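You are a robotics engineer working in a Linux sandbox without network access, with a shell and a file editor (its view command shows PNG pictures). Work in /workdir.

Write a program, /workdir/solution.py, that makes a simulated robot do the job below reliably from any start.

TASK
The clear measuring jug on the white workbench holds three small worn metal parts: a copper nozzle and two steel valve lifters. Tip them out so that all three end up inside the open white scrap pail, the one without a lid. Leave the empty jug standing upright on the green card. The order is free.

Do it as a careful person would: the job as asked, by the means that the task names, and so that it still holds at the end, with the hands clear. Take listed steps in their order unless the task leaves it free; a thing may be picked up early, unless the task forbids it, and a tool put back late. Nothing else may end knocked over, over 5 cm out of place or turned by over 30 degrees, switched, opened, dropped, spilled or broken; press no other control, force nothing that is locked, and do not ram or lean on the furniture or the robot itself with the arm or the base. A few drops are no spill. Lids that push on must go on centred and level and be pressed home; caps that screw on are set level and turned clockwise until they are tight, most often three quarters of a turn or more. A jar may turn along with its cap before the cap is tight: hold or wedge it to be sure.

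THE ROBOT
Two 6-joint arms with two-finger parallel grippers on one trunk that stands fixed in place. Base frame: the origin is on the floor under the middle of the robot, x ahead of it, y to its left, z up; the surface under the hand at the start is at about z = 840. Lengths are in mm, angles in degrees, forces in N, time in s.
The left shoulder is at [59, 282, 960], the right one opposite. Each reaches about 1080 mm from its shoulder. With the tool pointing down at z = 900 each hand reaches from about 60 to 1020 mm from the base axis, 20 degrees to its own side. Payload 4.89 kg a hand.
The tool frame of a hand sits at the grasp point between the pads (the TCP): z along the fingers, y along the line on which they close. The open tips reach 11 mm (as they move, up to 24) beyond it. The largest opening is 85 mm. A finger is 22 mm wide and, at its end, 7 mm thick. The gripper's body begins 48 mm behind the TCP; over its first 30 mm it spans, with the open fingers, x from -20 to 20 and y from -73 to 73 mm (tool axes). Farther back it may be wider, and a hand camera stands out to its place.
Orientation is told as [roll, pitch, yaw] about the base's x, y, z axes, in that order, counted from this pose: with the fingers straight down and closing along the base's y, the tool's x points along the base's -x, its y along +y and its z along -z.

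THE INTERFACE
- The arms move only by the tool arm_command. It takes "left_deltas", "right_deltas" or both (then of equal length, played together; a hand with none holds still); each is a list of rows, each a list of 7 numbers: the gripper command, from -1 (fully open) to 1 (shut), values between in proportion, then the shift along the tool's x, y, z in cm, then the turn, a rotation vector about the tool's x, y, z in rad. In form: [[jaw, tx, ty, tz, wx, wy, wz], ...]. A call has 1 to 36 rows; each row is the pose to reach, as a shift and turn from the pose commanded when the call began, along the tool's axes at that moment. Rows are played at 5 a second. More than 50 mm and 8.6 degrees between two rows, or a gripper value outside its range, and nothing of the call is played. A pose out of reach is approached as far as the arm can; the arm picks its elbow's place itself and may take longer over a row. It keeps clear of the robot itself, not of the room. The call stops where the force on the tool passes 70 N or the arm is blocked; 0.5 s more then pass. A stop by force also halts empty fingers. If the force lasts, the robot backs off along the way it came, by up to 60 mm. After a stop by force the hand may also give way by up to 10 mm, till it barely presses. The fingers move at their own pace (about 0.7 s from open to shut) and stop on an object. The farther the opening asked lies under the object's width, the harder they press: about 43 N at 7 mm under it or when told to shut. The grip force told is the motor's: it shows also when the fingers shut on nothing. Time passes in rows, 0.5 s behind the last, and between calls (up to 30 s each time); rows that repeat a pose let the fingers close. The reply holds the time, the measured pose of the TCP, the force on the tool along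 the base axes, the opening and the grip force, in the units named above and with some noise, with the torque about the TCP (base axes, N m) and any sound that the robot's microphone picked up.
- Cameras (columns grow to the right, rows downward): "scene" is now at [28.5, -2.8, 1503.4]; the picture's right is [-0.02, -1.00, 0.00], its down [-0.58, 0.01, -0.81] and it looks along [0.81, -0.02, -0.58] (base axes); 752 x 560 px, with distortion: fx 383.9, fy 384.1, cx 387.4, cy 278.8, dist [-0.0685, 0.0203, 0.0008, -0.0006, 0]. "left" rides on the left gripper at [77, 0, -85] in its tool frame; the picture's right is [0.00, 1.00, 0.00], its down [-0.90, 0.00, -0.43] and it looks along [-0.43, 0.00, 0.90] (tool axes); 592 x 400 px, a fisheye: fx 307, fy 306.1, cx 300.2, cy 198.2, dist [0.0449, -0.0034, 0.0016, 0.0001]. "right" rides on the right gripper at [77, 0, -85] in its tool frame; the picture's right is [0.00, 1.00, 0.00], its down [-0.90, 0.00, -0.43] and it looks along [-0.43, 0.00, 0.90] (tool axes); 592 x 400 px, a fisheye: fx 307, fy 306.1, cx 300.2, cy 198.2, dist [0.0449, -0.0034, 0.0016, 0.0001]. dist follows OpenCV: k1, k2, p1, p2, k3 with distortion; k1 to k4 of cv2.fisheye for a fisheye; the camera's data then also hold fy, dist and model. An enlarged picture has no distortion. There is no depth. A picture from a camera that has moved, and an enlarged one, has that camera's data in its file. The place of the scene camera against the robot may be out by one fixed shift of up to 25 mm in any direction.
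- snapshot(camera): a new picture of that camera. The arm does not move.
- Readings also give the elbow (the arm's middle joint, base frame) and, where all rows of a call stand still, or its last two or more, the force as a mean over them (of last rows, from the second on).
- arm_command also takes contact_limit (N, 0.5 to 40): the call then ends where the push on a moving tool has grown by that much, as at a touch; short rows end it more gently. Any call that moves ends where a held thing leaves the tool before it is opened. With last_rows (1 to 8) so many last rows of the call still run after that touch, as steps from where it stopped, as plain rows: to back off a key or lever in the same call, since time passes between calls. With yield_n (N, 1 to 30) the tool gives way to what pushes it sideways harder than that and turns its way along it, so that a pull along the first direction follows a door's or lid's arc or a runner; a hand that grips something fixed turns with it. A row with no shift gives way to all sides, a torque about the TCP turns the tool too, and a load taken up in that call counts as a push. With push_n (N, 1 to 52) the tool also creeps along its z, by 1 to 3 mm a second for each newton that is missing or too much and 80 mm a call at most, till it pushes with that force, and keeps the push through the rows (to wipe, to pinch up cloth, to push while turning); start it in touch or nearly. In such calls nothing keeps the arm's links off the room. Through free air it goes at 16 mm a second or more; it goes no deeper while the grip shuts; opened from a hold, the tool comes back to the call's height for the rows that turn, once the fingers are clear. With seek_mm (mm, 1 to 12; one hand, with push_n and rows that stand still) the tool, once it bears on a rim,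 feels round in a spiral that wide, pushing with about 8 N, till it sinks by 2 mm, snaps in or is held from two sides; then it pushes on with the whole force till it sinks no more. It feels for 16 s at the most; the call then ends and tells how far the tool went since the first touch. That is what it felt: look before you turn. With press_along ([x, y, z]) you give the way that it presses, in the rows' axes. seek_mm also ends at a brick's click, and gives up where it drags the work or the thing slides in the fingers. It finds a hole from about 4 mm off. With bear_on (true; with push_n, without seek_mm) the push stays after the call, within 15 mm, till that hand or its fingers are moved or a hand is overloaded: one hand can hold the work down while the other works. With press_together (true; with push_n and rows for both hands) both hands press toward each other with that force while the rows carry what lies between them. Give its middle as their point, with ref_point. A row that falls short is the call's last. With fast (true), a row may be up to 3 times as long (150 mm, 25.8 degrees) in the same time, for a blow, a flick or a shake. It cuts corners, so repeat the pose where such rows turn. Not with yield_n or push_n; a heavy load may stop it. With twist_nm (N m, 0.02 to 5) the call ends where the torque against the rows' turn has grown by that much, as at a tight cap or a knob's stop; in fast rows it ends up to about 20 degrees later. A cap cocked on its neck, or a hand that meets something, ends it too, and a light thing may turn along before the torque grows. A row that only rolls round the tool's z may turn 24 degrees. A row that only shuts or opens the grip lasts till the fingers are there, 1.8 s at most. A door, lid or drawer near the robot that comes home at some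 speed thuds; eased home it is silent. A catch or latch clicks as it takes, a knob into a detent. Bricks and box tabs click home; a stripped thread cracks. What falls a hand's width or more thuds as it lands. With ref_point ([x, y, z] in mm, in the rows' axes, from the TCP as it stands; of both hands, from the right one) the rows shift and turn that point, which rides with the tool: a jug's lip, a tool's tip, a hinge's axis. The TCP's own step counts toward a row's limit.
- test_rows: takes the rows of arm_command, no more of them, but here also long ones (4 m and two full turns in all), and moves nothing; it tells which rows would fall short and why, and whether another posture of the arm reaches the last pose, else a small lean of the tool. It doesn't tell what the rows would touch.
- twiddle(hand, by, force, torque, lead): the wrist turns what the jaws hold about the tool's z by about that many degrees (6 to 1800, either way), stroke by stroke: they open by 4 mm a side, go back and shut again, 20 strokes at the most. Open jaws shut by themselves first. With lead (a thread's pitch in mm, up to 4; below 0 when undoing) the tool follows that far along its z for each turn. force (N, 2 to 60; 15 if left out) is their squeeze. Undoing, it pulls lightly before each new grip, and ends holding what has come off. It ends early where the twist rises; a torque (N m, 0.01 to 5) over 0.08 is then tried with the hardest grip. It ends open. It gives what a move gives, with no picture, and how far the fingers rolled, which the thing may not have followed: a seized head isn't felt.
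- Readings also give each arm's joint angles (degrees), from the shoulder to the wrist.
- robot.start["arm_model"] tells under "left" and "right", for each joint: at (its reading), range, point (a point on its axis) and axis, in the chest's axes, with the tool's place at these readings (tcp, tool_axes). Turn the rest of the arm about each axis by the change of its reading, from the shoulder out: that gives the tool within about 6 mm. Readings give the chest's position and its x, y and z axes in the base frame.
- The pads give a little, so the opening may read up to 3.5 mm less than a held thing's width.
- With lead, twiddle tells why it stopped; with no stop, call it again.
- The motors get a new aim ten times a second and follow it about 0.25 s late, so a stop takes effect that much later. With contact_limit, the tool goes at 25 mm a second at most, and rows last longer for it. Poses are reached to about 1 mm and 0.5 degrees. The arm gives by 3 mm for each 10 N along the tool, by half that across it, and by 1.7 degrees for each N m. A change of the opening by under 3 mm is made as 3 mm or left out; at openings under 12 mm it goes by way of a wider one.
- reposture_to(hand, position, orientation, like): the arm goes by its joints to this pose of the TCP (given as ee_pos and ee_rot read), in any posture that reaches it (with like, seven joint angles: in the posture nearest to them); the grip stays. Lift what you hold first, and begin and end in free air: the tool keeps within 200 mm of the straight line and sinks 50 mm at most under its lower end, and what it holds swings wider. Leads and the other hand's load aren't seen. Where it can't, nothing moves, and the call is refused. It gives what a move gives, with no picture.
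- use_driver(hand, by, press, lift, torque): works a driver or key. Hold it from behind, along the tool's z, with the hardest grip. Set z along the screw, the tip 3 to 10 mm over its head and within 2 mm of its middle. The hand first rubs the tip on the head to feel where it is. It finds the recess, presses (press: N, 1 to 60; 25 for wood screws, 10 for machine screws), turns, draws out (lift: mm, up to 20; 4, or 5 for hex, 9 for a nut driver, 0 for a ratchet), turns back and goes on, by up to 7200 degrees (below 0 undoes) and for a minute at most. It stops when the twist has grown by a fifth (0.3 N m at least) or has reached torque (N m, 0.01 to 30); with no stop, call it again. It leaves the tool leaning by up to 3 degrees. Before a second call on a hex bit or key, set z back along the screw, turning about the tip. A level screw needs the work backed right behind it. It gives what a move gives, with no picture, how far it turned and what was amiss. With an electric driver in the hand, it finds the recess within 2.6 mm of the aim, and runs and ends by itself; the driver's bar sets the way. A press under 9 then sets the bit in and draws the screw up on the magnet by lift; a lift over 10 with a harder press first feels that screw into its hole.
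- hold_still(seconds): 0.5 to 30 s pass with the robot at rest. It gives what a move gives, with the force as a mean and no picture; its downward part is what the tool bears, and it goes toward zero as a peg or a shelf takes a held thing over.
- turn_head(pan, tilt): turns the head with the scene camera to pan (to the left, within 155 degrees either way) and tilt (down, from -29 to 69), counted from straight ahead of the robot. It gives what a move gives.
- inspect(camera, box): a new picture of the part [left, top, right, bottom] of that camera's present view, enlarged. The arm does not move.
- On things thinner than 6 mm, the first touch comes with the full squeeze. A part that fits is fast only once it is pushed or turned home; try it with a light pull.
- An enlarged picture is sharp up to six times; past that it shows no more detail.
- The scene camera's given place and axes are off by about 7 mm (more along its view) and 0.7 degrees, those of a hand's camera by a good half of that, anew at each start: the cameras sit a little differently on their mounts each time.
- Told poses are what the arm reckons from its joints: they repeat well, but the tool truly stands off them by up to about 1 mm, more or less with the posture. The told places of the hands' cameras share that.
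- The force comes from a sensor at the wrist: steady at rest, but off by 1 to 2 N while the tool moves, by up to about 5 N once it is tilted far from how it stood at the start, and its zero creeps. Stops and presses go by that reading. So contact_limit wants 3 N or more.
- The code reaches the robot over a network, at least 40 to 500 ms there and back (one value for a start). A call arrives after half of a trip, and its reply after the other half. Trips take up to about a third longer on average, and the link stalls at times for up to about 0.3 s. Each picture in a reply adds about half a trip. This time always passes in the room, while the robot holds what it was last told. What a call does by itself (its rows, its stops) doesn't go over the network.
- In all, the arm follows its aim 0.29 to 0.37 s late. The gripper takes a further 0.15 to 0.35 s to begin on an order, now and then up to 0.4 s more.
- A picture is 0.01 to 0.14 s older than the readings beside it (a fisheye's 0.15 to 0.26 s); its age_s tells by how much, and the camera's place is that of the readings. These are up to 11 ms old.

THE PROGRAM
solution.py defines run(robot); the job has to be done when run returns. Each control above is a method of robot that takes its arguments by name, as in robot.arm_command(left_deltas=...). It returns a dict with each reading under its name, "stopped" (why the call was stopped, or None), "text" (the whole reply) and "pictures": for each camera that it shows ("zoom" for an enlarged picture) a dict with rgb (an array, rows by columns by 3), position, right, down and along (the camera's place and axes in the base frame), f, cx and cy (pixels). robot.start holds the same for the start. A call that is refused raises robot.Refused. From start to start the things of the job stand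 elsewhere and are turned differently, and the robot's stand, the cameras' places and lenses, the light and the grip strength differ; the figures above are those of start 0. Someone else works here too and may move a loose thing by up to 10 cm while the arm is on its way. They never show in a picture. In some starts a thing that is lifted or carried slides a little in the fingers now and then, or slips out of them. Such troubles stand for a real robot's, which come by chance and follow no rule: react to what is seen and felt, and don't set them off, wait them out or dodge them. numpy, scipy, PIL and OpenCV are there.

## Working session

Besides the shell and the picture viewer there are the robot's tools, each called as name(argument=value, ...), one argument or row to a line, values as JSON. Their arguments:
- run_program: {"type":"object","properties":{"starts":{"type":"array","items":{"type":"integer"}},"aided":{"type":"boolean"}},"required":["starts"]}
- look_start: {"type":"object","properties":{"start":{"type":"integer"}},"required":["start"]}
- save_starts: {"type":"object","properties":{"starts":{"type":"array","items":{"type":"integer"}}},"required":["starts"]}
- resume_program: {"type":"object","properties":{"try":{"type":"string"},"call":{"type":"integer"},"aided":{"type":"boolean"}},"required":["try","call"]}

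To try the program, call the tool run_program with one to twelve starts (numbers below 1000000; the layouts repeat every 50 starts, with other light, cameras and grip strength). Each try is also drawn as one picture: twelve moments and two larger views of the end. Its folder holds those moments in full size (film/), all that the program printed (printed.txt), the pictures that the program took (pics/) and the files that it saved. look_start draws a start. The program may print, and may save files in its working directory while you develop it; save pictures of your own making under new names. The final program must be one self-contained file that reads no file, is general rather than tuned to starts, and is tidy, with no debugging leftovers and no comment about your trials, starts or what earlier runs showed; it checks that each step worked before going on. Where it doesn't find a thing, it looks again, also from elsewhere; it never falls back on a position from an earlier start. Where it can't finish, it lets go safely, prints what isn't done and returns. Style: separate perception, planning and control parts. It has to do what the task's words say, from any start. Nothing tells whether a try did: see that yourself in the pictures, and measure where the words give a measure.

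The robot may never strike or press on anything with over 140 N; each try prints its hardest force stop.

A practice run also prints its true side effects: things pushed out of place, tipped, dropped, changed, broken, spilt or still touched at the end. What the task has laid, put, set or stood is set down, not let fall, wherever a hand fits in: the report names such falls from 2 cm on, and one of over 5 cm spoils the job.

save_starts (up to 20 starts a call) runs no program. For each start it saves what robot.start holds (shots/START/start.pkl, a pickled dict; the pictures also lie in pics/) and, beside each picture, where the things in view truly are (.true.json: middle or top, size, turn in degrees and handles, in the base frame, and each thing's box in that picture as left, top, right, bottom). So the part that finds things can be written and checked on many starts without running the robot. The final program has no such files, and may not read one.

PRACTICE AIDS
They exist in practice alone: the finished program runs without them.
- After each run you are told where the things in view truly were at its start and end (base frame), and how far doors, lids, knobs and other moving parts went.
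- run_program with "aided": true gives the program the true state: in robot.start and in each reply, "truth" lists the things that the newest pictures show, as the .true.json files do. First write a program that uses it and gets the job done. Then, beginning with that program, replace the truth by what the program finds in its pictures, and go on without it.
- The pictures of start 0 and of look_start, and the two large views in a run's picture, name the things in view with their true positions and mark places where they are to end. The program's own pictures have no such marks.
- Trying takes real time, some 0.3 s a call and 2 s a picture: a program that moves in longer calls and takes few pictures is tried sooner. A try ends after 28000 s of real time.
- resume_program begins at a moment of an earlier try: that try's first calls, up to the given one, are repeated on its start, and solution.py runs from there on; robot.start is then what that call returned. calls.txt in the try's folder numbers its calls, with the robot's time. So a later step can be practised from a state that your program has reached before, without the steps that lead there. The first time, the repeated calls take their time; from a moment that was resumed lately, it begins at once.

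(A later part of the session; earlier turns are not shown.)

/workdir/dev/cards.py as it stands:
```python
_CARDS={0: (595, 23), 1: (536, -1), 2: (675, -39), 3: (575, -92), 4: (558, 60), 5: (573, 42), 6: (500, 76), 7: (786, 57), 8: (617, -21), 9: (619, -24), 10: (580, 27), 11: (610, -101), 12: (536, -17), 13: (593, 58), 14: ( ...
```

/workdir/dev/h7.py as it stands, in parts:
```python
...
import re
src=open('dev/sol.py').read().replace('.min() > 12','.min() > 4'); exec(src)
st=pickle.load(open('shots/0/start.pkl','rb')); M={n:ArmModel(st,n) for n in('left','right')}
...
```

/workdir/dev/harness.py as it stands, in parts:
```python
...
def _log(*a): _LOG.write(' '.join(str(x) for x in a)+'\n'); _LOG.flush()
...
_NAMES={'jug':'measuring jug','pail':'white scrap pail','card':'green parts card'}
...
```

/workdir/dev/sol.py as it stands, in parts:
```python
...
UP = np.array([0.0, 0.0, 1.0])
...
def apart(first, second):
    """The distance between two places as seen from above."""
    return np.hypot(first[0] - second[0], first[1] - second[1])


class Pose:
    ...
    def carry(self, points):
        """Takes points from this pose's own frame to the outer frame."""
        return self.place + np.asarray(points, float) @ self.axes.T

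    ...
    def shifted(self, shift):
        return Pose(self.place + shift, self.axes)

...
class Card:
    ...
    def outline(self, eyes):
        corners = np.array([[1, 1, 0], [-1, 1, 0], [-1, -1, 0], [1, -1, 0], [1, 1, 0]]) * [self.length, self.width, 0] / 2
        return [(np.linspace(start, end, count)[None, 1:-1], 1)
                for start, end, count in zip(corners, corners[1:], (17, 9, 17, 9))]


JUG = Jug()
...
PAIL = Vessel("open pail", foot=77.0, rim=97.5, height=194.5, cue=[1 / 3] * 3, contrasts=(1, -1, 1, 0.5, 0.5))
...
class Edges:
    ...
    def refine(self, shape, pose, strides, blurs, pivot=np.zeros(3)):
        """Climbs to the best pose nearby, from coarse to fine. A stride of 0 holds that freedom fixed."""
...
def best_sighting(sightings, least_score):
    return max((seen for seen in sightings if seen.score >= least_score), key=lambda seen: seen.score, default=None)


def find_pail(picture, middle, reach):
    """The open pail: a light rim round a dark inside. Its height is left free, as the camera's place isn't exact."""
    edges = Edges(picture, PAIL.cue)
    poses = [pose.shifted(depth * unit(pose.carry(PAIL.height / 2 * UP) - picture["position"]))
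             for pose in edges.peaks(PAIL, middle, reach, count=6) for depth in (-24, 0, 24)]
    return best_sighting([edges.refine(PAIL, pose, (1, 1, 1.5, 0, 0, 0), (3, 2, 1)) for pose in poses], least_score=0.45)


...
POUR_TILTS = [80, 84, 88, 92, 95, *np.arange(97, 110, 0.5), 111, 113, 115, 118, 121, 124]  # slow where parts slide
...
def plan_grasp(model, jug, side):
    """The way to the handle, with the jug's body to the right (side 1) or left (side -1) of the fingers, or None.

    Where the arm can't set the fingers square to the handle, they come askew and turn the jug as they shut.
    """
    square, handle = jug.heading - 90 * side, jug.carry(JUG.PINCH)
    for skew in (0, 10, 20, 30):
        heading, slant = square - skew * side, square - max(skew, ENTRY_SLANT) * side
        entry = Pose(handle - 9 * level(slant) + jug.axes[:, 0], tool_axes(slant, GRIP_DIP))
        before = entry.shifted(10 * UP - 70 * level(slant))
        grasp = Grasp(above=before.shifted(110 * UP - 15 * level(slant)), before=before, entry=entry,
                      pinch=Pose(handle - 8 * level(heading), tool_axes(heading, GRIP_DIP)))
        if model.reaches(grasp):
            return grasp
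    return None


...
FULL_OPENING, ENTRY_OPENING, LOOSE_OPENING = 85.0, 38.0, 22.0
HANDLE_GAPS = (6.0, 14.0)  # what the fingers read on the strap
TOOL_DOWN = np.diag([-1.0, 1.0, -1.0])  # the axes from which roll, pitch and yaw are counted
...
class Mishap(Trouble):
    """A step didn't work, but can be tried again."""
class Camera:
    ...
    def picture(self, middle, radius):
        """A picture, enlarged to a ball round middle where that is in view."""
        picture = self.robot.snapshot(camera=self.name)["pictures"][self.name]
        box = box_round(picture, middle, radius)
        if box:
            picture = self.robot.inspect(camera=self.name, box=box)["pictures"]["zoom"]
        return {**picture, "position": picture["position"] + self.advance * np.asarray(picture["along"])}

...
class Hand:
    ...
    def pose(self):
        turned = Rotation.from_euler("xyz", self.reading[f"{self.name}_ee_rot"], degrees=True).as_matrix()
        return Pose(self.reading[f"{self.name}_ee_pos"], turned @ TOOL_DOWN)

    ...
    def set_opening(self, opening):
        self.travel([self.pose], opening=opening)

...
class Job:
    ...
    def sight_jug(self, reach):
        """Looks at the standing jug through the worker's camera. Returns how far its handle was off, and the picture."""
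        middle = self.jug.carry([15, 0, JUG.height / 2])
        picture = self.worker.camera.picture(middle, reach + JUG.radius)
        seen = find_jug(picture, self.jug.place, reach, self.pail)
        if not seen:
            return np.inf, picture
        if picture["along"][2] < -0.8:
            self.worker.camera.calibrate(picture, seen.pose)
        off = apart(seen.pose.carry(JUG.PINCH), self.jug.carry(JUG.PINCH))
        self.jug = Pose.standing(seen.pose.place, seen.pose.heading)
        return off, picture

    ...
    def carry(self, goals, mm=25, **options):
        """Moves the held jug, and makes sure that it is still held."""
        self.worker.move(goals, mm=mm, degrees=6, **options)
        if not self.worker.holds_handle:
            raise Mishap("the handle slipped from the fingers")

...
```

```bash
cd /workdir && python3 - <<'E'
s=open('dev/sol.py').read()
def rep(a,b):
    global s
    assert s.count(a)==1,(s.count(a),a); s=s.replace(a,b)
rep('''        corners = np.array([[1, 1, 0], [-1, 1, 0], [-1, -1, 0], [1, -1, 0], [1, 1, 0]]) * [self.length, self.width, 0] / 2
''','''        corners = np.array([[1, 1], [-1, 1], [-1, -1], [1, -1], [1, 1]]) @ [[self.length, 0, 0], [0, self.width, 0]] / 2
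''')
rep('''    return best_sighting([edges.refine(PAIL, pose, (1, 1, 1.5, 0, 0, 0), (3, 2, 1)) for pose in poses], least_score=0.45)
''','''    sightings = [edges.refine(PAIL, pose, (1, 1, 1.5, 0, 0, 0), (3, 2, 1)) for pose in poses]
    return best_sighting(sightings, least_score=0.45)
''')
rep('''Looks at the standing jug through the worker's camera. Returns how far its handle was off, and the picture.''','''Looks at the standing jug with the worker's camera. Returns how far its handle was off, and the picture.''')
open('dev/sol.py','w').write(s)
E
cat > dev/x8.py <<'E'

def _once(cls,name,before=None,after=None,n=1):
    f=getattr(cls,name); c=[0]
    def g(s,*a,**k):
        c[0]+=1; hit=c[0]==n
        if hit and before: before(s)
        r=f(s,*a,**k)
        if hit and after: after(s)
        return r
    setattr(cls,name,g)
def _shift(attr,d):
    def f(s): _log('FAKE',attr,d); setattr(s,attr,getattr(s,attr).shifted(np.array([*d,0.])))
    return f
def _jug(robot,tag):
    robot.snapshot(camera='right'); j=_T[_NAMES['jug']]; _log('  JUG',tag,j['centre'],j['yaw'],j['tilt'])
def _setup(robot):
    global POUR_TILTS,choose_hand
    robot.snapshot(camera='scene'); c=_T[_NAMES['card']]['centre'][:2]
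    k=min(_K,key=lambda k:apart(_CARDS[_K[k]],c)); _log('SCENARIO',k)
    if k=='B': _once(Job,'prepare',after=_shift('jug',(70,-70))); _once(Job,'overlook_jug',after=_shift('jug',(-60,-60)))
    if k=='C': _once(Job,'locate_pail',after=_shift('pail',(-50,85)),n=2); _once(Job,'locate_card',after=_shift('card',(-70,70)),n=2)
    if k=='E1':
        def slip(s): s.worker.set_opening(24); _jug(robot,'open'); s.worker.set_opening(0); _jug(robot,'shut')
        _once(Job,'carry',after=slip); _once(Job,'take_jug',after=lambda s:_jug(robot,'lifted'))
    if k=='E2':
        def slip(s): s.worker.set_opening(30); _jug(robot,'open'); raise Mishap('fake slip')
        _once(Job,'carry',after=slip); _once(Job,'recover',after=lambda s:_jug(robot,'recovered'))
    if k=='E3':
        def slip(s): s.carry([s.worker.pose.shifted(40*UP)]); s.worker.set_opening(30); _jug(robot,'open'); raise Mishap('fake slip')
        _once(Job,'carry',after=slip); _once(Job,'recover',after=lambda s:_jug(robot,'recovered'))
    if k[0]=='S':
        global _SKEWS; _SKEWS=(int(k[1:]),)
        _once(Job,'carry',before=lambda s:_jug(robot,'gripped'))
    if k=='R':
        def choose_hand(m,j,p): return 'right',1
_K={'B':1,'C':2,'E1':3,'E2':4,'E3':6,'S30':7,'S20':8,'R':13}
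_SKEWS=(0,10,20,30)
E
sed 's/for skew in (0, 10, 20, 30)/for skew in _SKEWS/' dev/sol.py | cat - dev/harness.py dev/cards.py dev/x8.py > solution.py; awk 'length>120{print FILENAME": "FNR": "length}' dev/sol.py; python3 -c "import solution"; rm -f log.txt
```

```text
(no output)
```

run_program(
  starts=[151,152,153,104,156,157,158,163],
  aided=true,
)

```text
start 151: the program ran to its end; ended at 154 s after 93 calls; force stops 0; side effects: none; picture: runs/024_start151/film.png
truly, at the start (base frame, mm): torch nozzle middle [714.0, 170.0, 870.0], turned -45.0 degrees; white scrap pail middle [940.0, 64.0, 937.0], turned -117.0 degrees; valve lifter middle [701.0, 218.0, 869.0], turned -45.0 degrees; valve lifter middle [744.0, 204.0, 869.0], turned -45.0 degrees; measuring jug middle [711.0, 208.0, 912.0], turned 135.0 degrees; green parts card middle [536.0, -1.0, 840.0], turned 5.0 degrees
truly, at the end (base frame, mm): white scrap pail middle [939.0, 61.0, 937.0], turned -117.0 degrees; measuring jug middle [539.0, 11.0, 913.0], turned 75.0 degrees; green parts card middle [536.0, -1.0, 840.0], turned 5.0 degrees; black bottle cap middle [856.0, 382.0, 1152.0], turned -82.0 degrees; cola bottle middle [856.0, 382.0, 992.0], turned -82.0 degrees
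truly, parts that move: first aid cabinet door turns from 0 (shut) to 105 (open) degrees: 0 at the start, 0 to 0 on the way, 0 at the end; engine fan turns from 0 (shut) to 360 (open) degrees: -0 at the start, -0 to -0 on the way, -0 at the end
Trying again: the jug wasn't where it had been seen.
Done: the jug stands empty on the card.

start 152: the program ran to its end; ended at 155 s after 99 calls; force stops 0; side effects: none; picture: runs/024_start152/film.png
truly, at the start (base frame, mm): torch nozzle middle [714.0, 170.0, 870.0], turned -45.0 degrees; white scrap pail middle [940.0, 64.0, 937.0], turned -117.0 degrees; valve lifter middle [701.0, 218.0, 869.0], turned -45.0 degrees; valve lifter middle [744.0, 204.0, 869.0], turned -45.0 degrees; measuring jug middle [711.0, 208.0, 912.0], turned 135.0 degrees; green parts card middle [675.0, -40.0, 840.0], turned 64.0 degrees
truly, at the end (base frame, mm): white scrap pail middle [939.0, 51.0, 937.0], turned -116.0 degrees; measuring jug middle [671.0, -35.0, 913.0], turned 77.0 degrees; green parts card middle [675.0, -40.0, 840.0], turned 64.0 degrees; black bottle cap middle [856.0, 382.0, 1152.0], turned -82.0 degrees; cola bottle middle [856.0, 382.0, 992.0], turned -82.0 degrees
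truly, parts that move: first aid cabinet door turns from 0 (shut) to 105 (open) degrees: 0 at the start, 0 to 0 on the way, 0 at the end
Trying again: the card wasn't where it had been seen.
Done: the jug stands empty on the card.

start 153: the program ran to its end; ended at 116 s after 81 calls; force stops 0; side effects: none; picture: runs/024_start153/film.png
truly, at the start (base frame, mm): torch nozzle middle [714.0, 170.0, 870.0], turned -45.0 degrees; white scrap pail middle [940.0, 64.0, 937.0], turned -117.0 degrees; valve lifter middle [701.0, 218.0, 869.0], turned -45.0 degrees; valve lifter middle [744.0, 204.0, 869.0], turned -45.0 degrees; measuring jug middle [711.0, 208.0, 912.0], turned 135.0 degrees; green parts card middle [575.0, -93.0, 840.0], turned 73.0 degrees
truly, at the end (base frame, mm): white scrap pail middle [937.0, 57.0, 937.0], turned -118.0 degrees; measuring jug middle [576.0, -84.0, 913.0], turned 67.0 degrees; green parts card middle [575.0, -93.0, 840.0], turned 73.0 degrees; black bottle cap middle [856.0, 382.0, 1152.0], turned -82.0 degrees; cola bottle middle [856.0, 382.0, 992.0], turned -82.0 degrees
truly, parts that move: first aid cabinet door turns from 0 (shut) to 105 (open) degrees: 0 at the start, 0 to 0 on the way, 0 at the end
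Done: the jug stands empty on the card.

start 104: the program ran to its end; ended at 156 s after 100 calls; force stops 0; side effects: none; picture: runs/024_start104/film.png
truly, at the start (base frame, mm): torch nozzle middle [750.0, 134.0, 870.0], turned -45.0 degrees; white scrap pail middle [975.0, 28.0, 937.0], turned -117.0 degrees; valve lifter middle [737.0, 182.0, 869.0], turned -45.0 degrees; valve lifter middle [779.0, 168.0, 869.0], turned -45.0 degrees; measuring jug middle [746.0, 173.0, 912.0], turned 135.0 degrees; green parts card middle [558.0, 60.0, 840.0], turned 79.0 degrees
truly, at the end (base frame, mm): white scrap pail middle [975.0, 24.0, 937.0], turned -116.0 degrees; measuring jug middle [561.0, 62.0, 913.0], turned 81.0 degrees; green parts card middle [558.0, 60.0, 840.0], turned 79.0 degrees; black bottle cap middle [892.0, 347.0, 1152.0], turned -82.0 degrees
truly, parts that move: engine fan turns from 0 (shut) to 360 (open) degrees: -0 at the start, -0 to -0 on the way, -0 at the end
Trying again: fake slip.
Done: the jug stands empty on the card.

start 156: the program ran to its end; ended at 65 s after 58 calls; force stops 0; side effects: none; picture: runs/024_start156/film.png
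truly, at the start (base frame, mm): torch nozzle middle [714.0, 170.0, 870.0], turned -45.0 degrees; white scrap pail middle [940.0, 64.0, 937.0], turned -117.0 degrees; valve lifter middle [701.0, 218.0, 869.0], turned -45.0 degrees; valve lifter middle [744.0, 204.0, 869.0], turned -45.0 degrees; measuring jug middle [711.0, 208.0, 912.0], turned 135.0 degrees; green parts card middle [500.0, 76.0, 840.0], turned 57.0 degrees; black bottle cap middle [856.0, 382.0, 1152.0], turned -82.0 degrees
truly, at the end (base frame, mm): torch nozzle middle [621.0, 186.0, 853.0], turned -79.0 degrees; white scrap pail middle [940.0, 64.0, 937.0], turned -117.0 degrees; valve lifter middle [630.0, 207.0, 869.0], turned 9.0 degrees; valve lifter middle [648.0, 219.0, 869.0], turned 32.0 degrees; measuring jug middle [604.0, 219.0, 912.0], turned 169.0 degrees; green parts card middle [500.0, 76.0, 840.0], turned 57.0 degrees; black bottle cap middle [856.0, 382.0, 1152.0], turned -82.0 degrees; cola bottle middle [856.0, 382.0, 992.0], turned -82.0 degrees
truly, parts that move: first aid cabinet door turns from 0 (shut) to 105 (open) degrees: 0 at the start, 0 to 0 on the way, 0 at the end
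Trying again: fake slip.
Stopped: the jug's handle is out of reach.
Not done: the parts aren't all tipped into the pail; the jug doesn't stand on the green card.

start 157: the program ran to its end; ended at 163 s after 107 calls; force stops 0; side effects: none; picture: runs/024_start157/film.png
truly, at the start (base frame, mm): torch nozzle middle [750.0, 205.0, 870.0], turned -45.0 degrees; white scrap pail middle [975.0, 99.0, 937.0], turned -117.0 degrees; valve lifter middle [737.0, 253.0, 869.0], turned -45.0 degrees; valve lifter middle [779.0, 239.0, 869.0], turned -45.0 degrees; measuring jug middle [746.0, 244.0, 912.0], turned 135.0 degrees; green parts card middle [786.0, 57.0, 840.0], turned 43.0 degrees
truly, at the end (base frame, mm): torch nozzle middle [760.0, 187.0, 870.0], turned -43.0 degrees; white scrap pail middle [975.0, 99.0, 937.0], turned -117.0 degrees; valve lifter middle [745.0, 234.0, 869.0], turned -43.0 degrees; valve lifter middle [788.0, 223.0, 869.0], turned -43.0 degrees; measuring jug middle [754.0, 227.0, 912.0], turned 137.0 degrees; green parts card middle [786.0, 57.0, 840.0], turned 43.0 degrees; black bottle cap middle [892.0, 417.0, 1152.0], turned -82.0 degrees; first aid cabinet door middle [605.0, -747.0, 1350.0], turned to 0.0 degrees (shut 0.0, open 105.0)
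truly, parts that move: first aid cabinet door turns from 0 (shut) to 105 (open) degrees: 0 at the start, 0 to 0 on the way, 0 at the end
Trying again: the fingers missed the handle.
Trying again: the fingers missed the handle.
Trying again: the fingers missed the handle.
Trying again: the fingers missed the handle.
Trying again: the fingers missed the handle.
Trying again: the fingers missed the handle.
Stopped: too many steps went wrong.
Not done: the parts aren't all tipped into the pail; the jug doesn't stand on the green card.

start 158: the program ran to its end; ended at 121 s after 77 calls; force stops 0; side effects: none; picture: runs/024_start158/film.png
truly, at the start (base frame, mm): torch nozzle middle [714.0, 170.0, 870.0], turned -45.0 degrees; white scrap pail middle [940.0, 64.0, 937.0], turned -117.0 degrees; valve lifter middle [701.0, 218.0, 869.0], turned -45.0 degrees; valve lifter middle [744.0, 204.0, 869.0], turned -45.0 degrees; measuring jug middle [711.0, 208.0, 912.0], turned 135.0 degrees; green parts card middle [617.0, -21.0, 840.0], turned -178.0 degrees; black bottle cap middle [856.0, 382.0, 1152.0], turned -82.0 degrees
truly, at the end (base frame, mm): white scrap pail middle [938.0, 48.0, 937.0], turned -119.0 degrees; measuring jug middle [617.0, -13.0, 913.0], turned 74.0 degrees; green parts card middle [617.0, -20.0, 840.0], turned -178.0 degrees; black bottle cap middle [856.0, 382.0, 1152.0], turned -82.0 degrees; cola bottle middle [856.0, 382.0, 992.0], turned -82.0 degrees
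truly, parts that move: first aid cabinet door turns from 0 (shut) to 105 (open) degrees: 0 at the start, 0 to 0 on the way, 0 at the end
Done: the jug stands empty on the card.

start 163: the program ran to its end; ended at 144 s after 77 calls; force stops 0; side effects: none; picture: runs/024_start163/film.png
truly, at the start (base frame, mm): torch nozzle middle [714.0, 170.0, 870.0], turned -45.0 degrees; white scrap pail middle [940.0, 64.0, 937.0], turned -117.0 degrees; valve lifter middle [701.0, 218.0, 869.0], turned -45.0 degrees; valve lifter middle [744.0, 204.0, 869.0], turned -45.0 degrees; measuring jug middle [711.0, 208.0, 912.0], turned 135.0 degrees; green parts card middle [593.0, 58.0, 840.0], turned -72.0 degrees; black bottle cap middle [856.0, 382.0, 1152.0], turned -82.0 degrees
truly, at the end (base frame, mm): white scrap pail middle [944.0, 58.0, 937.0], turned -117.0 degrees; measuring jug middle [585.0, 63.0, 913.0], turned 135.0 degrees; green parts card middle [593.0, 58.0, 840.0], turned -72.0 degrees; brake drum hub middle [763.0, -407.0, 980.0], turned -21.0 degrees; black bottle cap middle [856.0, 382.0, 1152.0], turned -82.0 degrees
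truly, parts that move: first aid cabinet door turns from 0 (shut) to 105 (open) degrees: 0 at the start, 0 to 0 on the way, 0 at the end
Done: the jug stands empty on the card.
```

```bash
cd /workdir && for s in 156 157 158 153 104; do echo == $s; grep -v "find_card\|find_pail" runs/024_start$s/log.txt | cut -c1-200 | head -32; done; python3 dev/sum2.py '024_*' | cut -c1-200
```

```text
== 156
SCENARIO E3
prepare t None
   find_jug 0.39 [738.7 184. ] errH(own) [-21.5  -5.7] yaw -1.5 z -21.0 (0.6s)
   find_jug 0.54 [728.3 178.7] errH(own) [-18.4   3.5] yaw -2.5 z -13.5 (0.3s)
take_jug t 21.2
   find_jug 0.60 [720.3 198.7] errH(own) [ 1.7 -0.8] yaw -0.5 z -0.8 (0.3s)
   find_jug 0.61 [722.7 198.7] errH(own) [ 0.  -3.4] yaw -1.0 z -1.5 (0.1s)
  JUG open [700.0, 224.0, 932.0] 135.0 26
  !! take_jug Mishap('fake slip')
PRINT Trying again: fake slip.
recover t 42.2
  JUG recovered [604.0, 219.0, 912.0] 169.0 0
take_jug t 48.5
   find_jug NONE   (0.3s)
   find_jug 0.45 [616.7 225.3] errH(own) [ 3.6 -7.2] yaw 0.5 z 0.0 (0.3s)
   find_jug 0.47 [617.7 225.7] errH(own) [ 2.6 -6.9] yaw 1.0 z 0.0 (0.3s)
   find_jug 0.54 [617.5 216.8] errH(own) [ 1.2 -1.4] yaw -1.0 z 0.0 (0.3s)
  !! take_jug Trouble("the jug's handle is out of reach")
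PRINT Stopped: the jug's handle is out of reach.
withdraw t 62.1
PRINT Not done: the parts aren't all tipped into the pail; the jug doesn't stand on the green card.
END [('white scr', [940.0, 64.0, 937.0], -117.0, 0), ('measuring', [604.0, 219.0, 912.0], 169.0, 0), ('green par', [500.0, 76.0, 840.0], 57.0, 0)]
== 157
SCENARIO S30
prepare t None
   find_jug 0.49 [785.4 248.7] errH(own) [ -8.8 -34. ] yaw -1.5 z -34.5 (0.5s)
   find_jug 0.61 [775.7 243.7] errH(own) [ -5.7 -23.5] yaw -1.5 z -26.2 (0.2s)
take_jug t 19.6
   find_jug 0.50 [753.7 230.7] errH(own) [0.  3.1] yaw -0.5 z -3.8 (0.3s)
   find_jug 0.42 [760.7 230.7] errH(own) [-4.9 -2.8] yaw -1.0 z -3.8 (0.2s)
  !! take_jug Mishap('the fingers missed the handle')
PRINT Trying again: the fingers missed the handle.
recover t 36.0
take_jug t 42.9
   find_jug 0.47 [754.  228.7] errH(own) [1.2 3.7] yaw -1.0 z -2.2 (0.3s)
   find_jug 0.42 [760.5 228.5] errH(own) [-3.5 -1.5] yaw -1.5 z -2.2 (0.1s)
  !! take_jug Mishap('the fingers missed the handle')
PRINT Trying again: the fingers missed the handle.
recover t 59.3
take_jug t 66.2
   find_jug 0.47 [753.9 226.1] errH(own) [1.6 3.5] yaw -1.0 z 0.0 (0.3s)
   find_jug 0.41 [764.7 226.6] errH(own) [-5.6 -5.4] yaw -1.5 z -3.0 (0.2s)
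  !! take_jug Mishap('the fingers missed the handle')
PRINT Trying again: the fingers missed the handle.
recover t 82.6
take_jug t 89.9
   find_jug 0.50 [756.1 223.3] errH(own) [0.9 3.4] yaw -0.5 z 0.0 (0.3s)
   find_jug 0.38 [769.2 222.9] errH(own) [-8.4 -9.2] yaw -2.5 z -3.8 (0.2s)
  !! take_jug Mishap('the fingers missed the handle')
PRINT Trying again: the fingers missed the handle.
recover t 106.4
take_jug t 113.3
   find_jug 0.52 [757.9 220.9] errH(own) [1.5 3.9] yaw 0.0 z 0.8 (0.3s)
   find_jug 0.41 [771.8 221.9] errH(own) [-7.5 -9.2] yaw -1.5 z -4.5 (0.2s)
  !! take_jug Mishap('the fingers missed the handle')
== 158
SCENARIO S20
prepare t None
   find_jug 0.39 [744.2 220.8] errH(own) [  1.3 -35. ] yaw -1.5 z -25.5 (0.6s)
   find_jug 0.56 [735.2 215.8] errH(own) [  3.7 -24.3] yaw -1.0 z -21.0 (0.4s)
take_jug t 24.2
   find_jug 0.57 [716.9 200.8] errH(own) [5.6 1.7] yaw 0.5 z 8.2 (0.4s)
   find_jug 0.55 [720.9 200.2] errH(own) [ 2.4 -2.3] yaw -0.5 z 0.0 (0.1s)
  JUG gripped [709.0, 210.0, 913.0] 134.0 0
pour t 47.2
   find_held_jug 0.32 [626.3 127.3] slide [0.6, -0.0, 3.6, -0.1, -1.0, -0.5] errH [1.8 0.1 1.2] errC [ 2.9 -0.5  1.4] tilt 0.4/1 (0.2s)
    load 5.4 gap 9.5 21.2 [933.3, 182.8, 1207.1] F [0.1, -1.4, -5.4] T [-0.08, -0.17, 0.25] t 64.5
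  ## MOVED white scrap pail [940.0, 64.0, 937.0] [938.0, 48.0, 937.0] -117.0 -119.0
  .. arm_command t 72.6  ['heard: thud, thud, thud']
    load 2.7 gap 9.5 22.4 [933.5, 182.0, 1207.9] F [-0.3, -1.4, -2.7] T [-0.02, -0.19, 0.25] t 77.5
stand_on_card t 82.7
   find_held_jug 0.47 [614.2 -26.2] slide [1.8, 0.0, -0.3, 0.0, -0.4, -6.0] errH [ 3.   0.1 -0.6] errC [ 3.1 -0.8 -0.1] tilt 1.7/2 (0.2s)
set_down t 100.2
  .. arm_command t 106.4 stopped in row 18 (left hand): the force on the tool changed by as much as was asked; the commanded pose now l []
check_result t 114.1
   find_jug 0.66 [611.3 -22.9] errH(own) [4.3 1.9] yaw -0.5 z 3.0 (0.3s)
   darkness 0.22
withdraw t 116.7
PRINT Done: the jug stands empty on the card.
END [('white scr', [938.0, 48.0, 937.0], -119.0, 0), ('measuring', [617.0, -13.0, 913.0], 74.0, 0), ('green par', [617.0, -20.0, 840.0], -178.0, 0)]
== 153
SCENARIO E1
prepare t None
   find_jug 0.44 [709.2 213.5] errH(own) [20.1 -3.3] yaw -0.5 z -15.8 (0.5s)
   find_jug 0.59 [704.7 207.8] errH(own) [19.2  3.3] yaw -1.0 z -14.2 (0.3s)
take_jug t 21.2
   find_jug 0.57 [720.  200.5] errH(own) [ 3.2 -1.8] yaw -0.5 z 6.0 (0.3s)
   find_jug 0.59 [720.  200.5] errH(own) [ 3.2 -2.7] yaw -1.0 z 0.0 (0.1s)
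  JUG open [709.0, 214.0, 912.0] 139.0 0
  JUG shut [712.0, 212.0, 913.0] 139.0 0
  JUG lifted [712.0, 210.0, 1131.0] 138.0 4
pour t 45.7
   find_held_jug 0.30 [590.  123.2] slide [0.4, 0.0, 3.9, -0.2, 8.5, -17.5] errH [-3.2  1.6  2.2] errC [-3.   0.8  1.9] tilt 0.3/0 (0.2s)
    load 3.0 gap 9.5 32.1 [932.8, 168.1, 1210.5] F [1.0, 1.3, -3.0] T [-0.13, 0.2, -0.14] t 63.1
  ## MOVED white scrap pail [940.0, 64.0, 937.0] [937.0, 57.0, 937.0] -117.0 -118.0
  .. arm_command t 71.0  ['heard: thud']
    load 0.8 gap 9.5 31.5 [932.0, 169.3, 1211.9] F [1.2, 0.8, -0.8] T [-0.04, 0.1, -0.05] t 75.8
stand_on_card t 80.7
   find_held_jug 0.50 [570.2 -96.7] slide [-0.8, -0.0, 0.0, 0.0, 0.0, 0.0] errH [-2.5  2.1  2. ] errC [-2.1  1.3  1.8] tilt 0.6/0 (0.2s)
set_down t 97.4
  .. arm_command t 103.0 stopped in row 17 (left hand): the force on the tool changed by as much as was asked; the commanded pose now l []
check_result t 109.9
   find_jug 0.60 [571.6 -95.7] errH(own) [ 1.8 -2.1] yaw -0.5 z 2.2 (0.4s)
   darkness 0.23
withdraw t 111.7
PRINT Done: the jug stands empty on the card.
END [('white scr', [937.0, 57.0, 937.0], -118.0, 0), ('measuring', [576.0, -84.0, 913.0], 67.0, 0), ('green par', [575.0, -93.0, 840.0], 73.0, 0)]
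== 104
SCENARIO E2
prepare t None
   find_jug 0.39 [890.6 134.9] errH(own) [317.8 -16.5] yaw -156.0 z -36.8 (0.5s)
   find_jug NONE   (0.3s)
   find_jug 0.45 [775.2 169.3] errH(own) [ -7.5 -22.6] yaw -2.5 z -32.2 (0.4s)
   find_jug 0.51 [774.9 170. ] errH(own) [ -6.9 -21.9] yaw -2.0 z -30.0 (0.3s)
take_jug t 28.5
   find_jug 0.57 [755.5 160.4] errH(own) [-0.8  2.2] yaw 0.0 z 6.8 (0.2s)
   find_jug 0.60 [758.2 160.7] errH(own) [-2.4 -1.6] yaw -1.0 z 1.5 (0.1s)
  JUG open [749.0, 171.0, 912.0] 140.0 0
  !! take_jug Mishap('fake slip')
PRINT Trying again: fake slip.
recover t 50.5
  JUG recovered [749.0, 171.0, 912.0] 140.0 0
take_jug t 57.8
   find_jug 0.58 [761.9 158.8] errH(own) [-2.5  0.3] yaw 0.0 z 1.5 (0.3s)
   find_jug 0.57 [763.2 160.2] errH(own) [-2.6 -3.3] yaw -1.0 z 1.5 (0.1s)
pour t 82.0
   find_held_jug 0.31 [665.6  90. ] slide [-0.8, -0.1, 3.3, -0.0, -2.4, -1.5] errH [ 5.3 -0.7 -0.7] errC [ 7.8 -1.  -1.8] tilt 1.4/1 (0.2s)
    load 0.8 gap 9.5 39.9 [973.8, 144.2, 1206.9] F [-2.3, -0.6, -0.8] T [-0.1, 0.51, 0.11] t 100.3
  ## MOVED white scrap pail [975.0, 28.0, 937.0] [975.0, 24.0, 937.0] -117.0 -116.0
  .. arm_command t 108.5  ['heard: thud, thud']
    load -1.9 gap 9.5 39.2 [972.9, 144.1, 1207.5] F [-1.6, -1.0, 1.9] T [-0.07, 0.52, 0.16] t 113.5
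stand_on_card t 118.6
   find_held_jug 0.46 [557.2  48.3] slide [1.0, 0.0, -2.7, -0.0, -1.0, 0.3] errH [ 6.2 -0.8 -1.6] errC [ 3.8 -0.7 -2. ] tilt 1.1/1 (0.2s)
set_down t 136.0
  .. arm_command t 142.5 stopped in row 18 (left hand): the force on the tool changed by as much as was asked; the commanded pose now l []
check_result t 150.2
   find_jug 0.58 [558.6  44.7] errH(own) [-2.8 -1.9] yaw -0.5 z 0.8 (0.3s)
   darkness 0.30
withdraw t 152.0
PRINT Done: the jug stands empty on the card.
024_start104 dW [2.7] dT -0.03 shove [ 0. -4.] 4 axis [-12.  -3.] box [ 3. -3.] tilt 0 min [0.65, 0.65, 0.0, 0.31] ['Trying again: fake slip.'] []
024_start151 dW [2.1] dT -0.09 shove [-1. -3.] 3 axis [-1. -2.] box [ 4. 12.] tilt 0 min [0.65, 0.7, 0.0, 0.27] ["Trying again: the jug wasn't where it had been seen."] []
024_start152 dW [2.7] dT -0.04 shove [ -1. -13.] 13 axis [-11.   3.] box [3. 6.] tilt 0 min [0.68, 0.72, 0.45, 0.3] ["Trying again: the card wasn't where it had been seen."] []
024_start153 dW [2.2] dT -0.09 shove [-3. -7.] 8 axis [-6.  3.] box [9. 2.] tilt 0 min [0.67, 0.81, 0.44, 0.3] [] []
024_start156 dW [] dT  shove [0. 0.] 0 axis [182. -23.] box [177.  -9.] tilt 0 min [0.69, 0.72, 0.0, 9] ['Trying again: fake slip.', "Stopped: the jug's handle is out of reach.", "Not done: the parts 
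024_start157 dW [] dT  shove [0. 0.] 0 axis [ 94. 132.] box [ 93. 146.] tilt 0 min [0.7, 0.74, 0.38, 9] ['Trying again: the fingers missed the handle.', 'Trying again: the fingers missed the handle.',
024_start158 dW [2.7] dT -0.06 shove [ -2. -16.] 16 axis [4. 7.] box [-0. -7.] tilt 0 min [0.66, 0.76, 0.39, 0.32] [] []
024_start163 dW [2.9] dT -0.05 shove [ 4. -6.] 7 axis [6. 1.] box [-7. -6.] tilt 0 min [0.68, 0.68, 0.41, 0.49] [] []
shove mean 6.4 max 16 [ 0.  0.  3.  4.  7.  8. 13. 16.]
```

View /workdir/runs/024_start157/film.png

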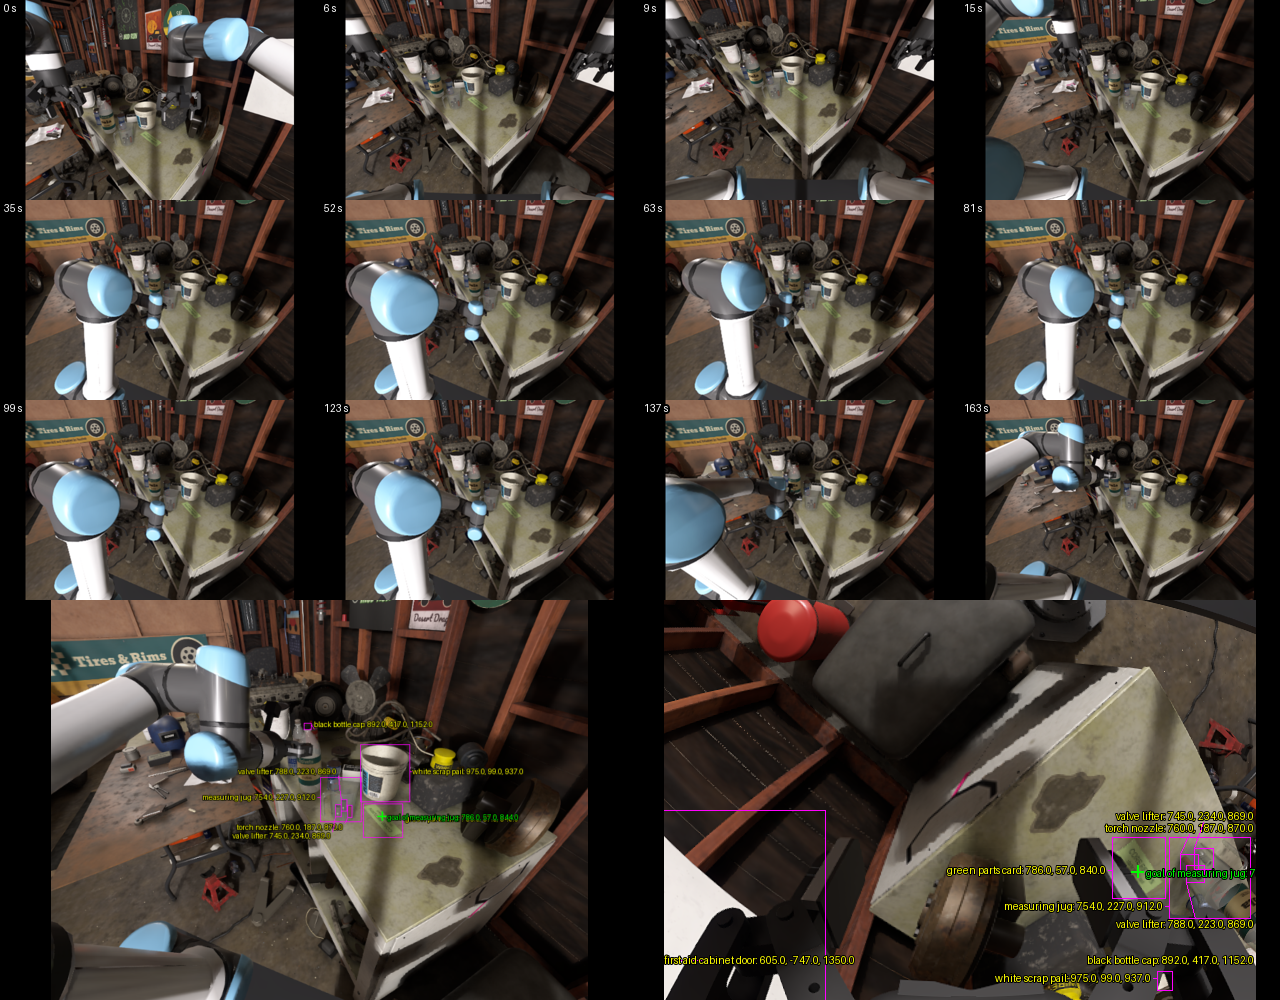

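```bash
cd /workdir && sed -i 's/^HANDLE_GAPS = (6.0, 14.0)  # what the fingers read on the strap/HANDLE_GAPS = (6.0, 18.0)  # what the fingers read on the strap, square or askew/' dev/sol.py && grep -n HANDLE_GAPS dev/sol.py && cat dev/sol.py dev/harness.py > solution.py
```

```text
541:HANDLE_GAPS = (6.0, 18.0)  # what the fingers read on the strap, square or askew
605:        return self.opening == 0 and HANDLE_GAPS[0] < self.reading[f"{self.name}_finger_gap"] < HANDLE_GAPS[1]
```

run_program(
  starts=[1200,2301,3402,4503,5604,6705,7806,8907,10008,21109,32210,43311],
)

```text
start 1200: the program ran to its end; ended at 131 s after 75 calls; force stops 0; side effects: none; picture: runs/025_start1200/film.png
truly, at the start (base frame, mm): torch nozzle middle [750.0, 205.0, 870.0], turned -45.0 degrees; white scrap pail middle [975.0, 99.0, 937.0], turned -117.0 degrees; valve lifter middle [737.0, 253.0, 869.0], turned -45.0 degrees; valve lifter middle [779.0, 239.0, 869.0], turned -45.0 degrees; measuring jug middle [746.0, 244.0, 912.0], turned 135.0 degrees; green parts card middle [595.0, 23.0, 840.0], turned -123.0 degrees
truly, at the end (base frame, mm): white scrap pail middle [971.0, 77.0, 937.0], turned -115.0 degrees; measuring jug middle [593.0, 27.0, 913.0], turned 78.0 degrees; green parts card middle [595.0, 23.0, 840.0], turned -123.0 degrees; black bottle cap middle [892.0, 417.0, 1152.0], turned -82.0 degrees
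truly, parts that move: first aid cabinet door turns from 0 (shut) to 105 (open) degrees: 0 at the start, 0 to 0 on the way, 0 at the end
Done: the jug stands empty on the card.

start 2301: the program ran to its end; ended at 132 s after 75 calls; force stops 0; side effects: none; picture: runs/025_start2301/film.png
truly, at the start (base frame, mm): torch nozzle middle [714.0, 170.0, 870.0], turned -45.0 degrees; white scrap pail middle [940.0, 64.0, 937.0], turned -117.0 degrees; valve lifter middle [701.0, 218.0, 869.0], turned -45.0 degrees; valve lifter middle [744.0, 204.0, 869.0], turned -45.0 degrees; measuring jug middle [711.0, 209.0, 912.0], turned 135.0 degrees; green parts card middle [536.0, -1.0, 840.0], turned 5.0 degrees; black bottle cap middle [856.0, 382.0, 1152.0], turned -82.0 degrees
truly, at the end (base frame, mm): white scrap pail middle [940.0, 64.0, 937.0], turned -117.0 degrees; measuring jug middle [541.0, 10.0, 913.0], turned 74.0 degrees; green parts card middle [536.0, -1.0, 840.0], turned 5.0 degrees; black bottle cap middle [856.0, 382.0, 1152.0], turned -82.0 degrees; cola bottle middle [856.0, 382.0, 992.0], turned -82.0 degrees
truly, parts that move: first aid cabinet door turns from 0 (shut) to 105 (open) degrees: 0 at the start, 0 to 0 on the way, 0 at the end; engine fan turns from 0 (shut) to 360 (open) degrees: -0 at the start, -0 to -0 on the way, -0 at the end
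Done: the jug stands empty on the card.

start 3402: the program ran to its end; ended at 111 s after 78 calls; force stops 0; side effects: none; picture: runs/025_start3402/film.png
truly, at the start (base frame, mm): torch nozzle middle [714.0, 170.0, 870.0], turned -45.0 degrees; white scrap pail middle [940.0, 64.0, 937.0], turned -117.0 degrees; valve lifter middle [701.0, 218.0, 869.0], turned -45.0 degrees; valve lifter middle [744.0, 204.0, 869.0], turned -45.0 degrees; measuring jug middle [711.0, 209.0, 912.0], turned 135.0 degrees; green parts card middle [675.0, -39.0, 840.0], turned 64.0 degrees
truly, at the end (base frame, mm): white scrap pail middle [933.0, 32.0, 937.0], turned -119.0 degrees; measuring jug middle [677.0, -28.0, 913.0], turned 79.0 degrees; green parts card middle [675.0, -39.0, 840.0], turned 64.0 degrees; black bottle cap middle [856.0, 382.0, 1152.0], turned -82.0 degrees; cola bottle middle [856.0, 382.0, 992.0], turned -82.0 degrees
truly, parts that move: first aid cabinet door turns from 0 (shut) to 105 (open) degrees: 0 at the start, 0 to 0 on the way, 0 at the end; engine fan turns from 0 (shut) to 360 (open) degrees: -0 at the start, -0 to -0 on the way, -0 at the end
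Done: the jug stands empty on the card.

start 4503: the program ran to its end; ended at 133 s after 75 calls; force stops 0; side effects: none; picture: runs/025_start4503/film.png
truly, at the start (base frame, mm): torch nozzle middle [714.0, 170.0, 870.0], turned -45.0 degrees; white scrap pail middle [940.0, 64.0, 937.0], turned -117.0 degrees; valve lifter middle [701.0, 218.0, 869.0], turned -45.0 degrees; valve lifter middle [744.0, 204.0, 869.0], turned -45.0 degrees; measuring jug middle [711.0, 209.0, 912.0], turned 135.0 degrees; green parts card middle [575.0, -92.0, 840.0], turned 74.0 degrees
truly, at the end (base frame, mm): white scrap pail middle [941.0, 54.0, 937.0], turned -117.0 degrees; measuring jug middle [580.0, -85.0, 913.0], turned 72.0 degrees; green parts card middle [575.0, -92.0, 840.0], turned 74.0 degrees; black bottle cap middle [856.0, 382.0, 1152.0], turned -82.0 degrees; cola bottle middle [856.0, 382.0, 992.0], turned -82.0 degrees
truly, parts that move: first aid cabinet door turns from 0 (shut) to 105 (open) degrees: 0 at the start, 0 to 0 on the way, 0 at the end
Done: the jug stands empty on the card.

start 5604: the program ran to its end; ended at 109 s after 81 calls; force stops 0; side effects: none; picture: runs/025_start5604/film.png
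truly, at the start (base frame, mm): torch nozzle middle [750.0, 134.0, 870.0], turned -45.0 degrees; white scrap pail middle [975.0, 28.0, 937.0], turned -117.0 degrees; valve lifter middle [737.0, 182.0, 869.0], turned -45.0 degrees; valve lifter middle [779.0, 168.0, 869.0], turned -45.0 degrees; measuring jug middle [746.0, 173.0, 912.0], turned 135.0 degrees; green parts card middle [558.0, 60.0, 840.0], turned 79.0 degrees
truly, at the end (base frame, mm): white scrap pail middle [974.0, 3.0, 937.0], turned -117.0 degrees; measuring jug middle [564.0, 70.0, 913.0], turned 80.0 degrees; green parts card middle [558.0, 60.0, 840.0], turned 79.0 degrees; black bottle cap middle [892.0, 347.0, 1152.0], turned -82.0 degrees
truly, parts that move: engine fan turns from 0 (shut) to 360 (open) degrees: -0 at the start, -0 to -0 on the way, -0 at the end
Done: the jug stands empty on the card.

start 6705: the program ran to its end; ended at 106 s after 78 calls; force stops 0; side effects: none; picture: runs/025_start6705/film.png
truly, at the start (base frame, mm): torch nozzle middle [785.0, 170.0, 870.0], turned -45.0 degrees; white scrap pail middle [1011.0, 64.0, 937.0], turned -117.0 degrees; valve lifter middle [772.0, 218.0, 869.0], turned -45.0 degrees; valve lifter middle [815.0, 204.0, 869.0], turned -45.0 degrees; measuring jug middle [782.0, 208.0, 912.0], turned 135.0 degrees; green parts card middle [573.0, 42.0, 840.0], turned 60.0 degrees
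truly, at the end (base frame, mm): white scrap pail middle [1006.0, 63.0, 937.0], turned -119.0 degrees; measuring jug middle [577.0, 56.0, 913.0], turned 80.0 degrees; green parts card middle [573.0, 42.0, 840.0], turned 60.0 degrees; black bottle cap middle [927.0, 382.0, 1152.0], turned -82.0 degrees
truly, parts that move: engine fan turns from 0 (shut) to 360 (open) degrees: -0 at the start, -0 to -0 on the way, -0 at the end
Done: the jug stands empty on the card.

start 7806: the program ran to its end; ended at 126 s after 75 calls; force stops 0; side effects: none; picture: runs/025_start7806/film.png
truly, at the start (base frame, mm): torch nozzle middle [714.0, 170.0, 870.0], turned -45.0 degrees; white scrap pail middle [940.0, 64.0, 937.0], turned -117.0 degrees; valve lifter middle [701.0, 218.0, 869.0], turned -45.0 degrees; valve lifter middle [744.0, 204.0, 869.0], turned -45.0 degrees; measuring jug middle [711.0, 208.0, 912.0], turned 135.0 degrees; green parts card middle [500.0, 76.0, 840.0], turned 57.0 degrees
truly, at the end (base frame, mm): white scrap pail middle [942.0, 44.0, 937.0], turned -115.0 degrees; measuring jug middle [500.0, 80.0, 913.0], turned 78.0 degrees; green parts card middle [500.0, 76.0, 840.0], turned 57.0 degrees; black bottle cap middle [856.0, 382.0, 1152.0], turned -82.0 degrees; cola bottle middle [856.0, 382.0, 992.0], turned -82.0 degrees
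truly, parts that move: first aid cabinet door turns from 0 (shut) to 105 (open) degrees: 0 at the start, 0 to 0 on the way, 0 at the end
Done: the jug stands empty on the card.

start 8907: the program ran to its end; ended at 137 s after 75 calls; force stops 0; side effects: none; picture: runs/025_start8907/film.png
truly, at the start (base frame, mm): torch nozzle middle [750.0, 205.0, 870.0], turned -45.0 degrees; white scrap pail middle [975.0, 99.0, 937.0], turned -117.0 degrees; valve lifter middle [737.0, 253.0, 869.0], turned -45.0 degrees; valve lifter middle [779.0, 239.0, 869.0], turned -45.0 degrees; measuring jug middle [746.0, 244.0, 912.0], turned 135.0 degrees; green parts card middle [786.0, 57.0, 840.0], turned 43.0 degrees
truly, at the end (base frame, mm): white scrap pail middle [972.0, 78.0, 937.0], turned -114.0 degrees; measuring jug middle [784.0, 68.0, 913.0], turned 86.0 degrees; green parts card middle [786.0, 57.0, 840.0], turned 43.0 degrees; black bottle cap middle [892.0, 417.0, 1152.0], turned -82.0 degrees
truly, parts that move: first aid cabinet door turns from 0 (shut) to 105 (open) degrees: 0 at the start, 0 to 0 on the way, 0 at the end
Done: the jug stands empty on the card.

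start 10008: the program ran to its end; ended at 106 s after 75 calls; force stops 0; side effects: none; picture: runs/025_start10008/film.png
truly, at the start (base frame, mm): torch nozzle middle [714.0, 170.0, 870.0], turned -45.0 degrees; white scrap pail middle [940.0, 64.0, 937.0], turned -117.0 degrees; valve lifter middle [701.0, 218.0, 869.0], turned -45.0 degrees; valve lifter middle [744.0, 204.0, 869.0], turned -45.0 degrees; measuring jug middle [711.0, 209.0, 912.0], turned 135.0 degrees; green parts card middle [617.0, -20.0, 840.0], turned -178.0 degrees
truly, at the end (base frame, mm): white scrap pail middle [941.0, 38.0, 937.0], turned -116.0 degrees; measuring jug middle [613.0, -17.0, 913.0], turned 84.0 degrees; green parts card middle [617.0, -20.0, 840.0], turned -178.0 degrees; black bottle cap middle [856.0, 382.0, 1152.0], turned -82.0 degrees; cola bottle middle [856.0, 382.0, 992.0], turned -82.0 degrees
truly, parts that move: first aid cabinet door turns from 0 (shut) to 105 (open) degrees: 0 at the start, 0 to 0 on the way, 0 at the end
Done: the jug stands empty on the card.

start 21109: the program ran to its end; ended at 112 s after 75 calls; force stops 0; side effects: none; picture: runs/025_start21109/film.png
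truly, at the start (base frame, mm): torch nozzle middle [714.0, 170.0, 870.0], turned -45.0 degrees; white scrap pail middle [940.0, 64.0, 937.0], turned -117.0 degrees; valve lifter middle [701.0, 218.0, 869.0], turned -45.0 degrees; valve lifter middle [744.0, 204.0, 869.0], turned -45.0 degrees; measuring jug middle [711.0, 208.0, 912.0], turned 135.0 degrees; green parts card middle [619.0, -24.0, 840.0], turned 88.0 degrees
truly, at the end (base frame, mm): white scrap pail middle [939.0, 48.0, 937.0], turned -119.0 degrees; measuring jug middle [615.0, -20.0, 913.0], turned 83.0 degrees; green parts card middle [619.0, -24.0, 840.0], turned 88.0 degrees; black bottle cap middle [856.0, 382.0, 1152.0], turned -82.0 degrees; cola bottle middle [856.0, 382.0, 992.0], turned -82.0 degrees
truly, parts that move: first aid cabinet door turns from 0 (shut) to 105 (open) degrees: 0 at the start, 0 to 0 on the way, 0 at the end
Done: the jug stands empty on the card.

start 32210: the program ran to its end; ended at 105 s after 75 calls; force stops 0; side effects: none; picture: runs/025_start32210/film.png
truly, at the start (base frame, mm): torch nozzle middle [750.0, 134.0, 870.0], turned -45.0 degrees; white scrap pail middle [975.0, 28.0, 937.0], turned -117.0 degrees; valve lifter middle [737.0, 182.0, 869.0], turned -45.0 degrees; valve lifter middle [779.0, 168.0, 869.0], turned -45.0 degrees; measuring jug middle [746.0, 173.0, 912.0], turned 135.0 degrees; green parts card middle [580.0, 27.0, 840.0], turned 143.0 degrees
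truly, at the end (base frame, mm): white scrap pail middle [973.0, 20.0, 937.0], turned -116.0 degrees; measuring jug middle [583.0, 37.0, 913.0], turned 81.0 degrees; green parts card middle [580.0, 27.0, 840.0], turned 143.0 degrees; black bottle cap middle [892.0, 347.0, 1152.0], turned -82.0 degrees
Done: the jug stands empty on the card.

start 43311: the program ran to its end; ended at 112 s after 75 calls; force stops 0; side effects: none; picture: runs/025_start43311/film.png
truly, at the start (base frame, mm): torch nozzle middle [714.0, 170.0, 870.0], turned -45.0 degrees; white scrap pail middle [940.0, 64.0, 937.0], turned -117.0 degrees; valve lifter middle [701.0, 218.0, 869.0], turned -45.0 degrees; valve lifter middle [744.0, 204.0, 869.0], turned -45.0 degrees; measuring jug middle [711.0, 209.0, 912.0], turned 135.0 degrees; green parts card middle [610.0, -101.0, 840.0], turned -171.0 degrees
truly, at the end (base frame, mm): white scrap pail middle [938.0, 50.0, 937.0], turned -115.0 degrees; measuring jug middle [609.0, -96.0, 913.0], turned 70.0 degrees; green parts card middle [610.0, -101.0, 840.0], turned -171.0 degrees; black bottle cap middle [856.0, 382.0, 1152.0], turned -82.0 degrees; cola bottle middle [856.0, 382.0, 992.0], turned -82.0 degrees
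truly, parts that move: first aid cabinet door turns from 0 (shut) to 105 (open) degrees: 0 at the start, 0 to 0 on the way, 0 at the end
Done: the jug stands empty on the card.
```

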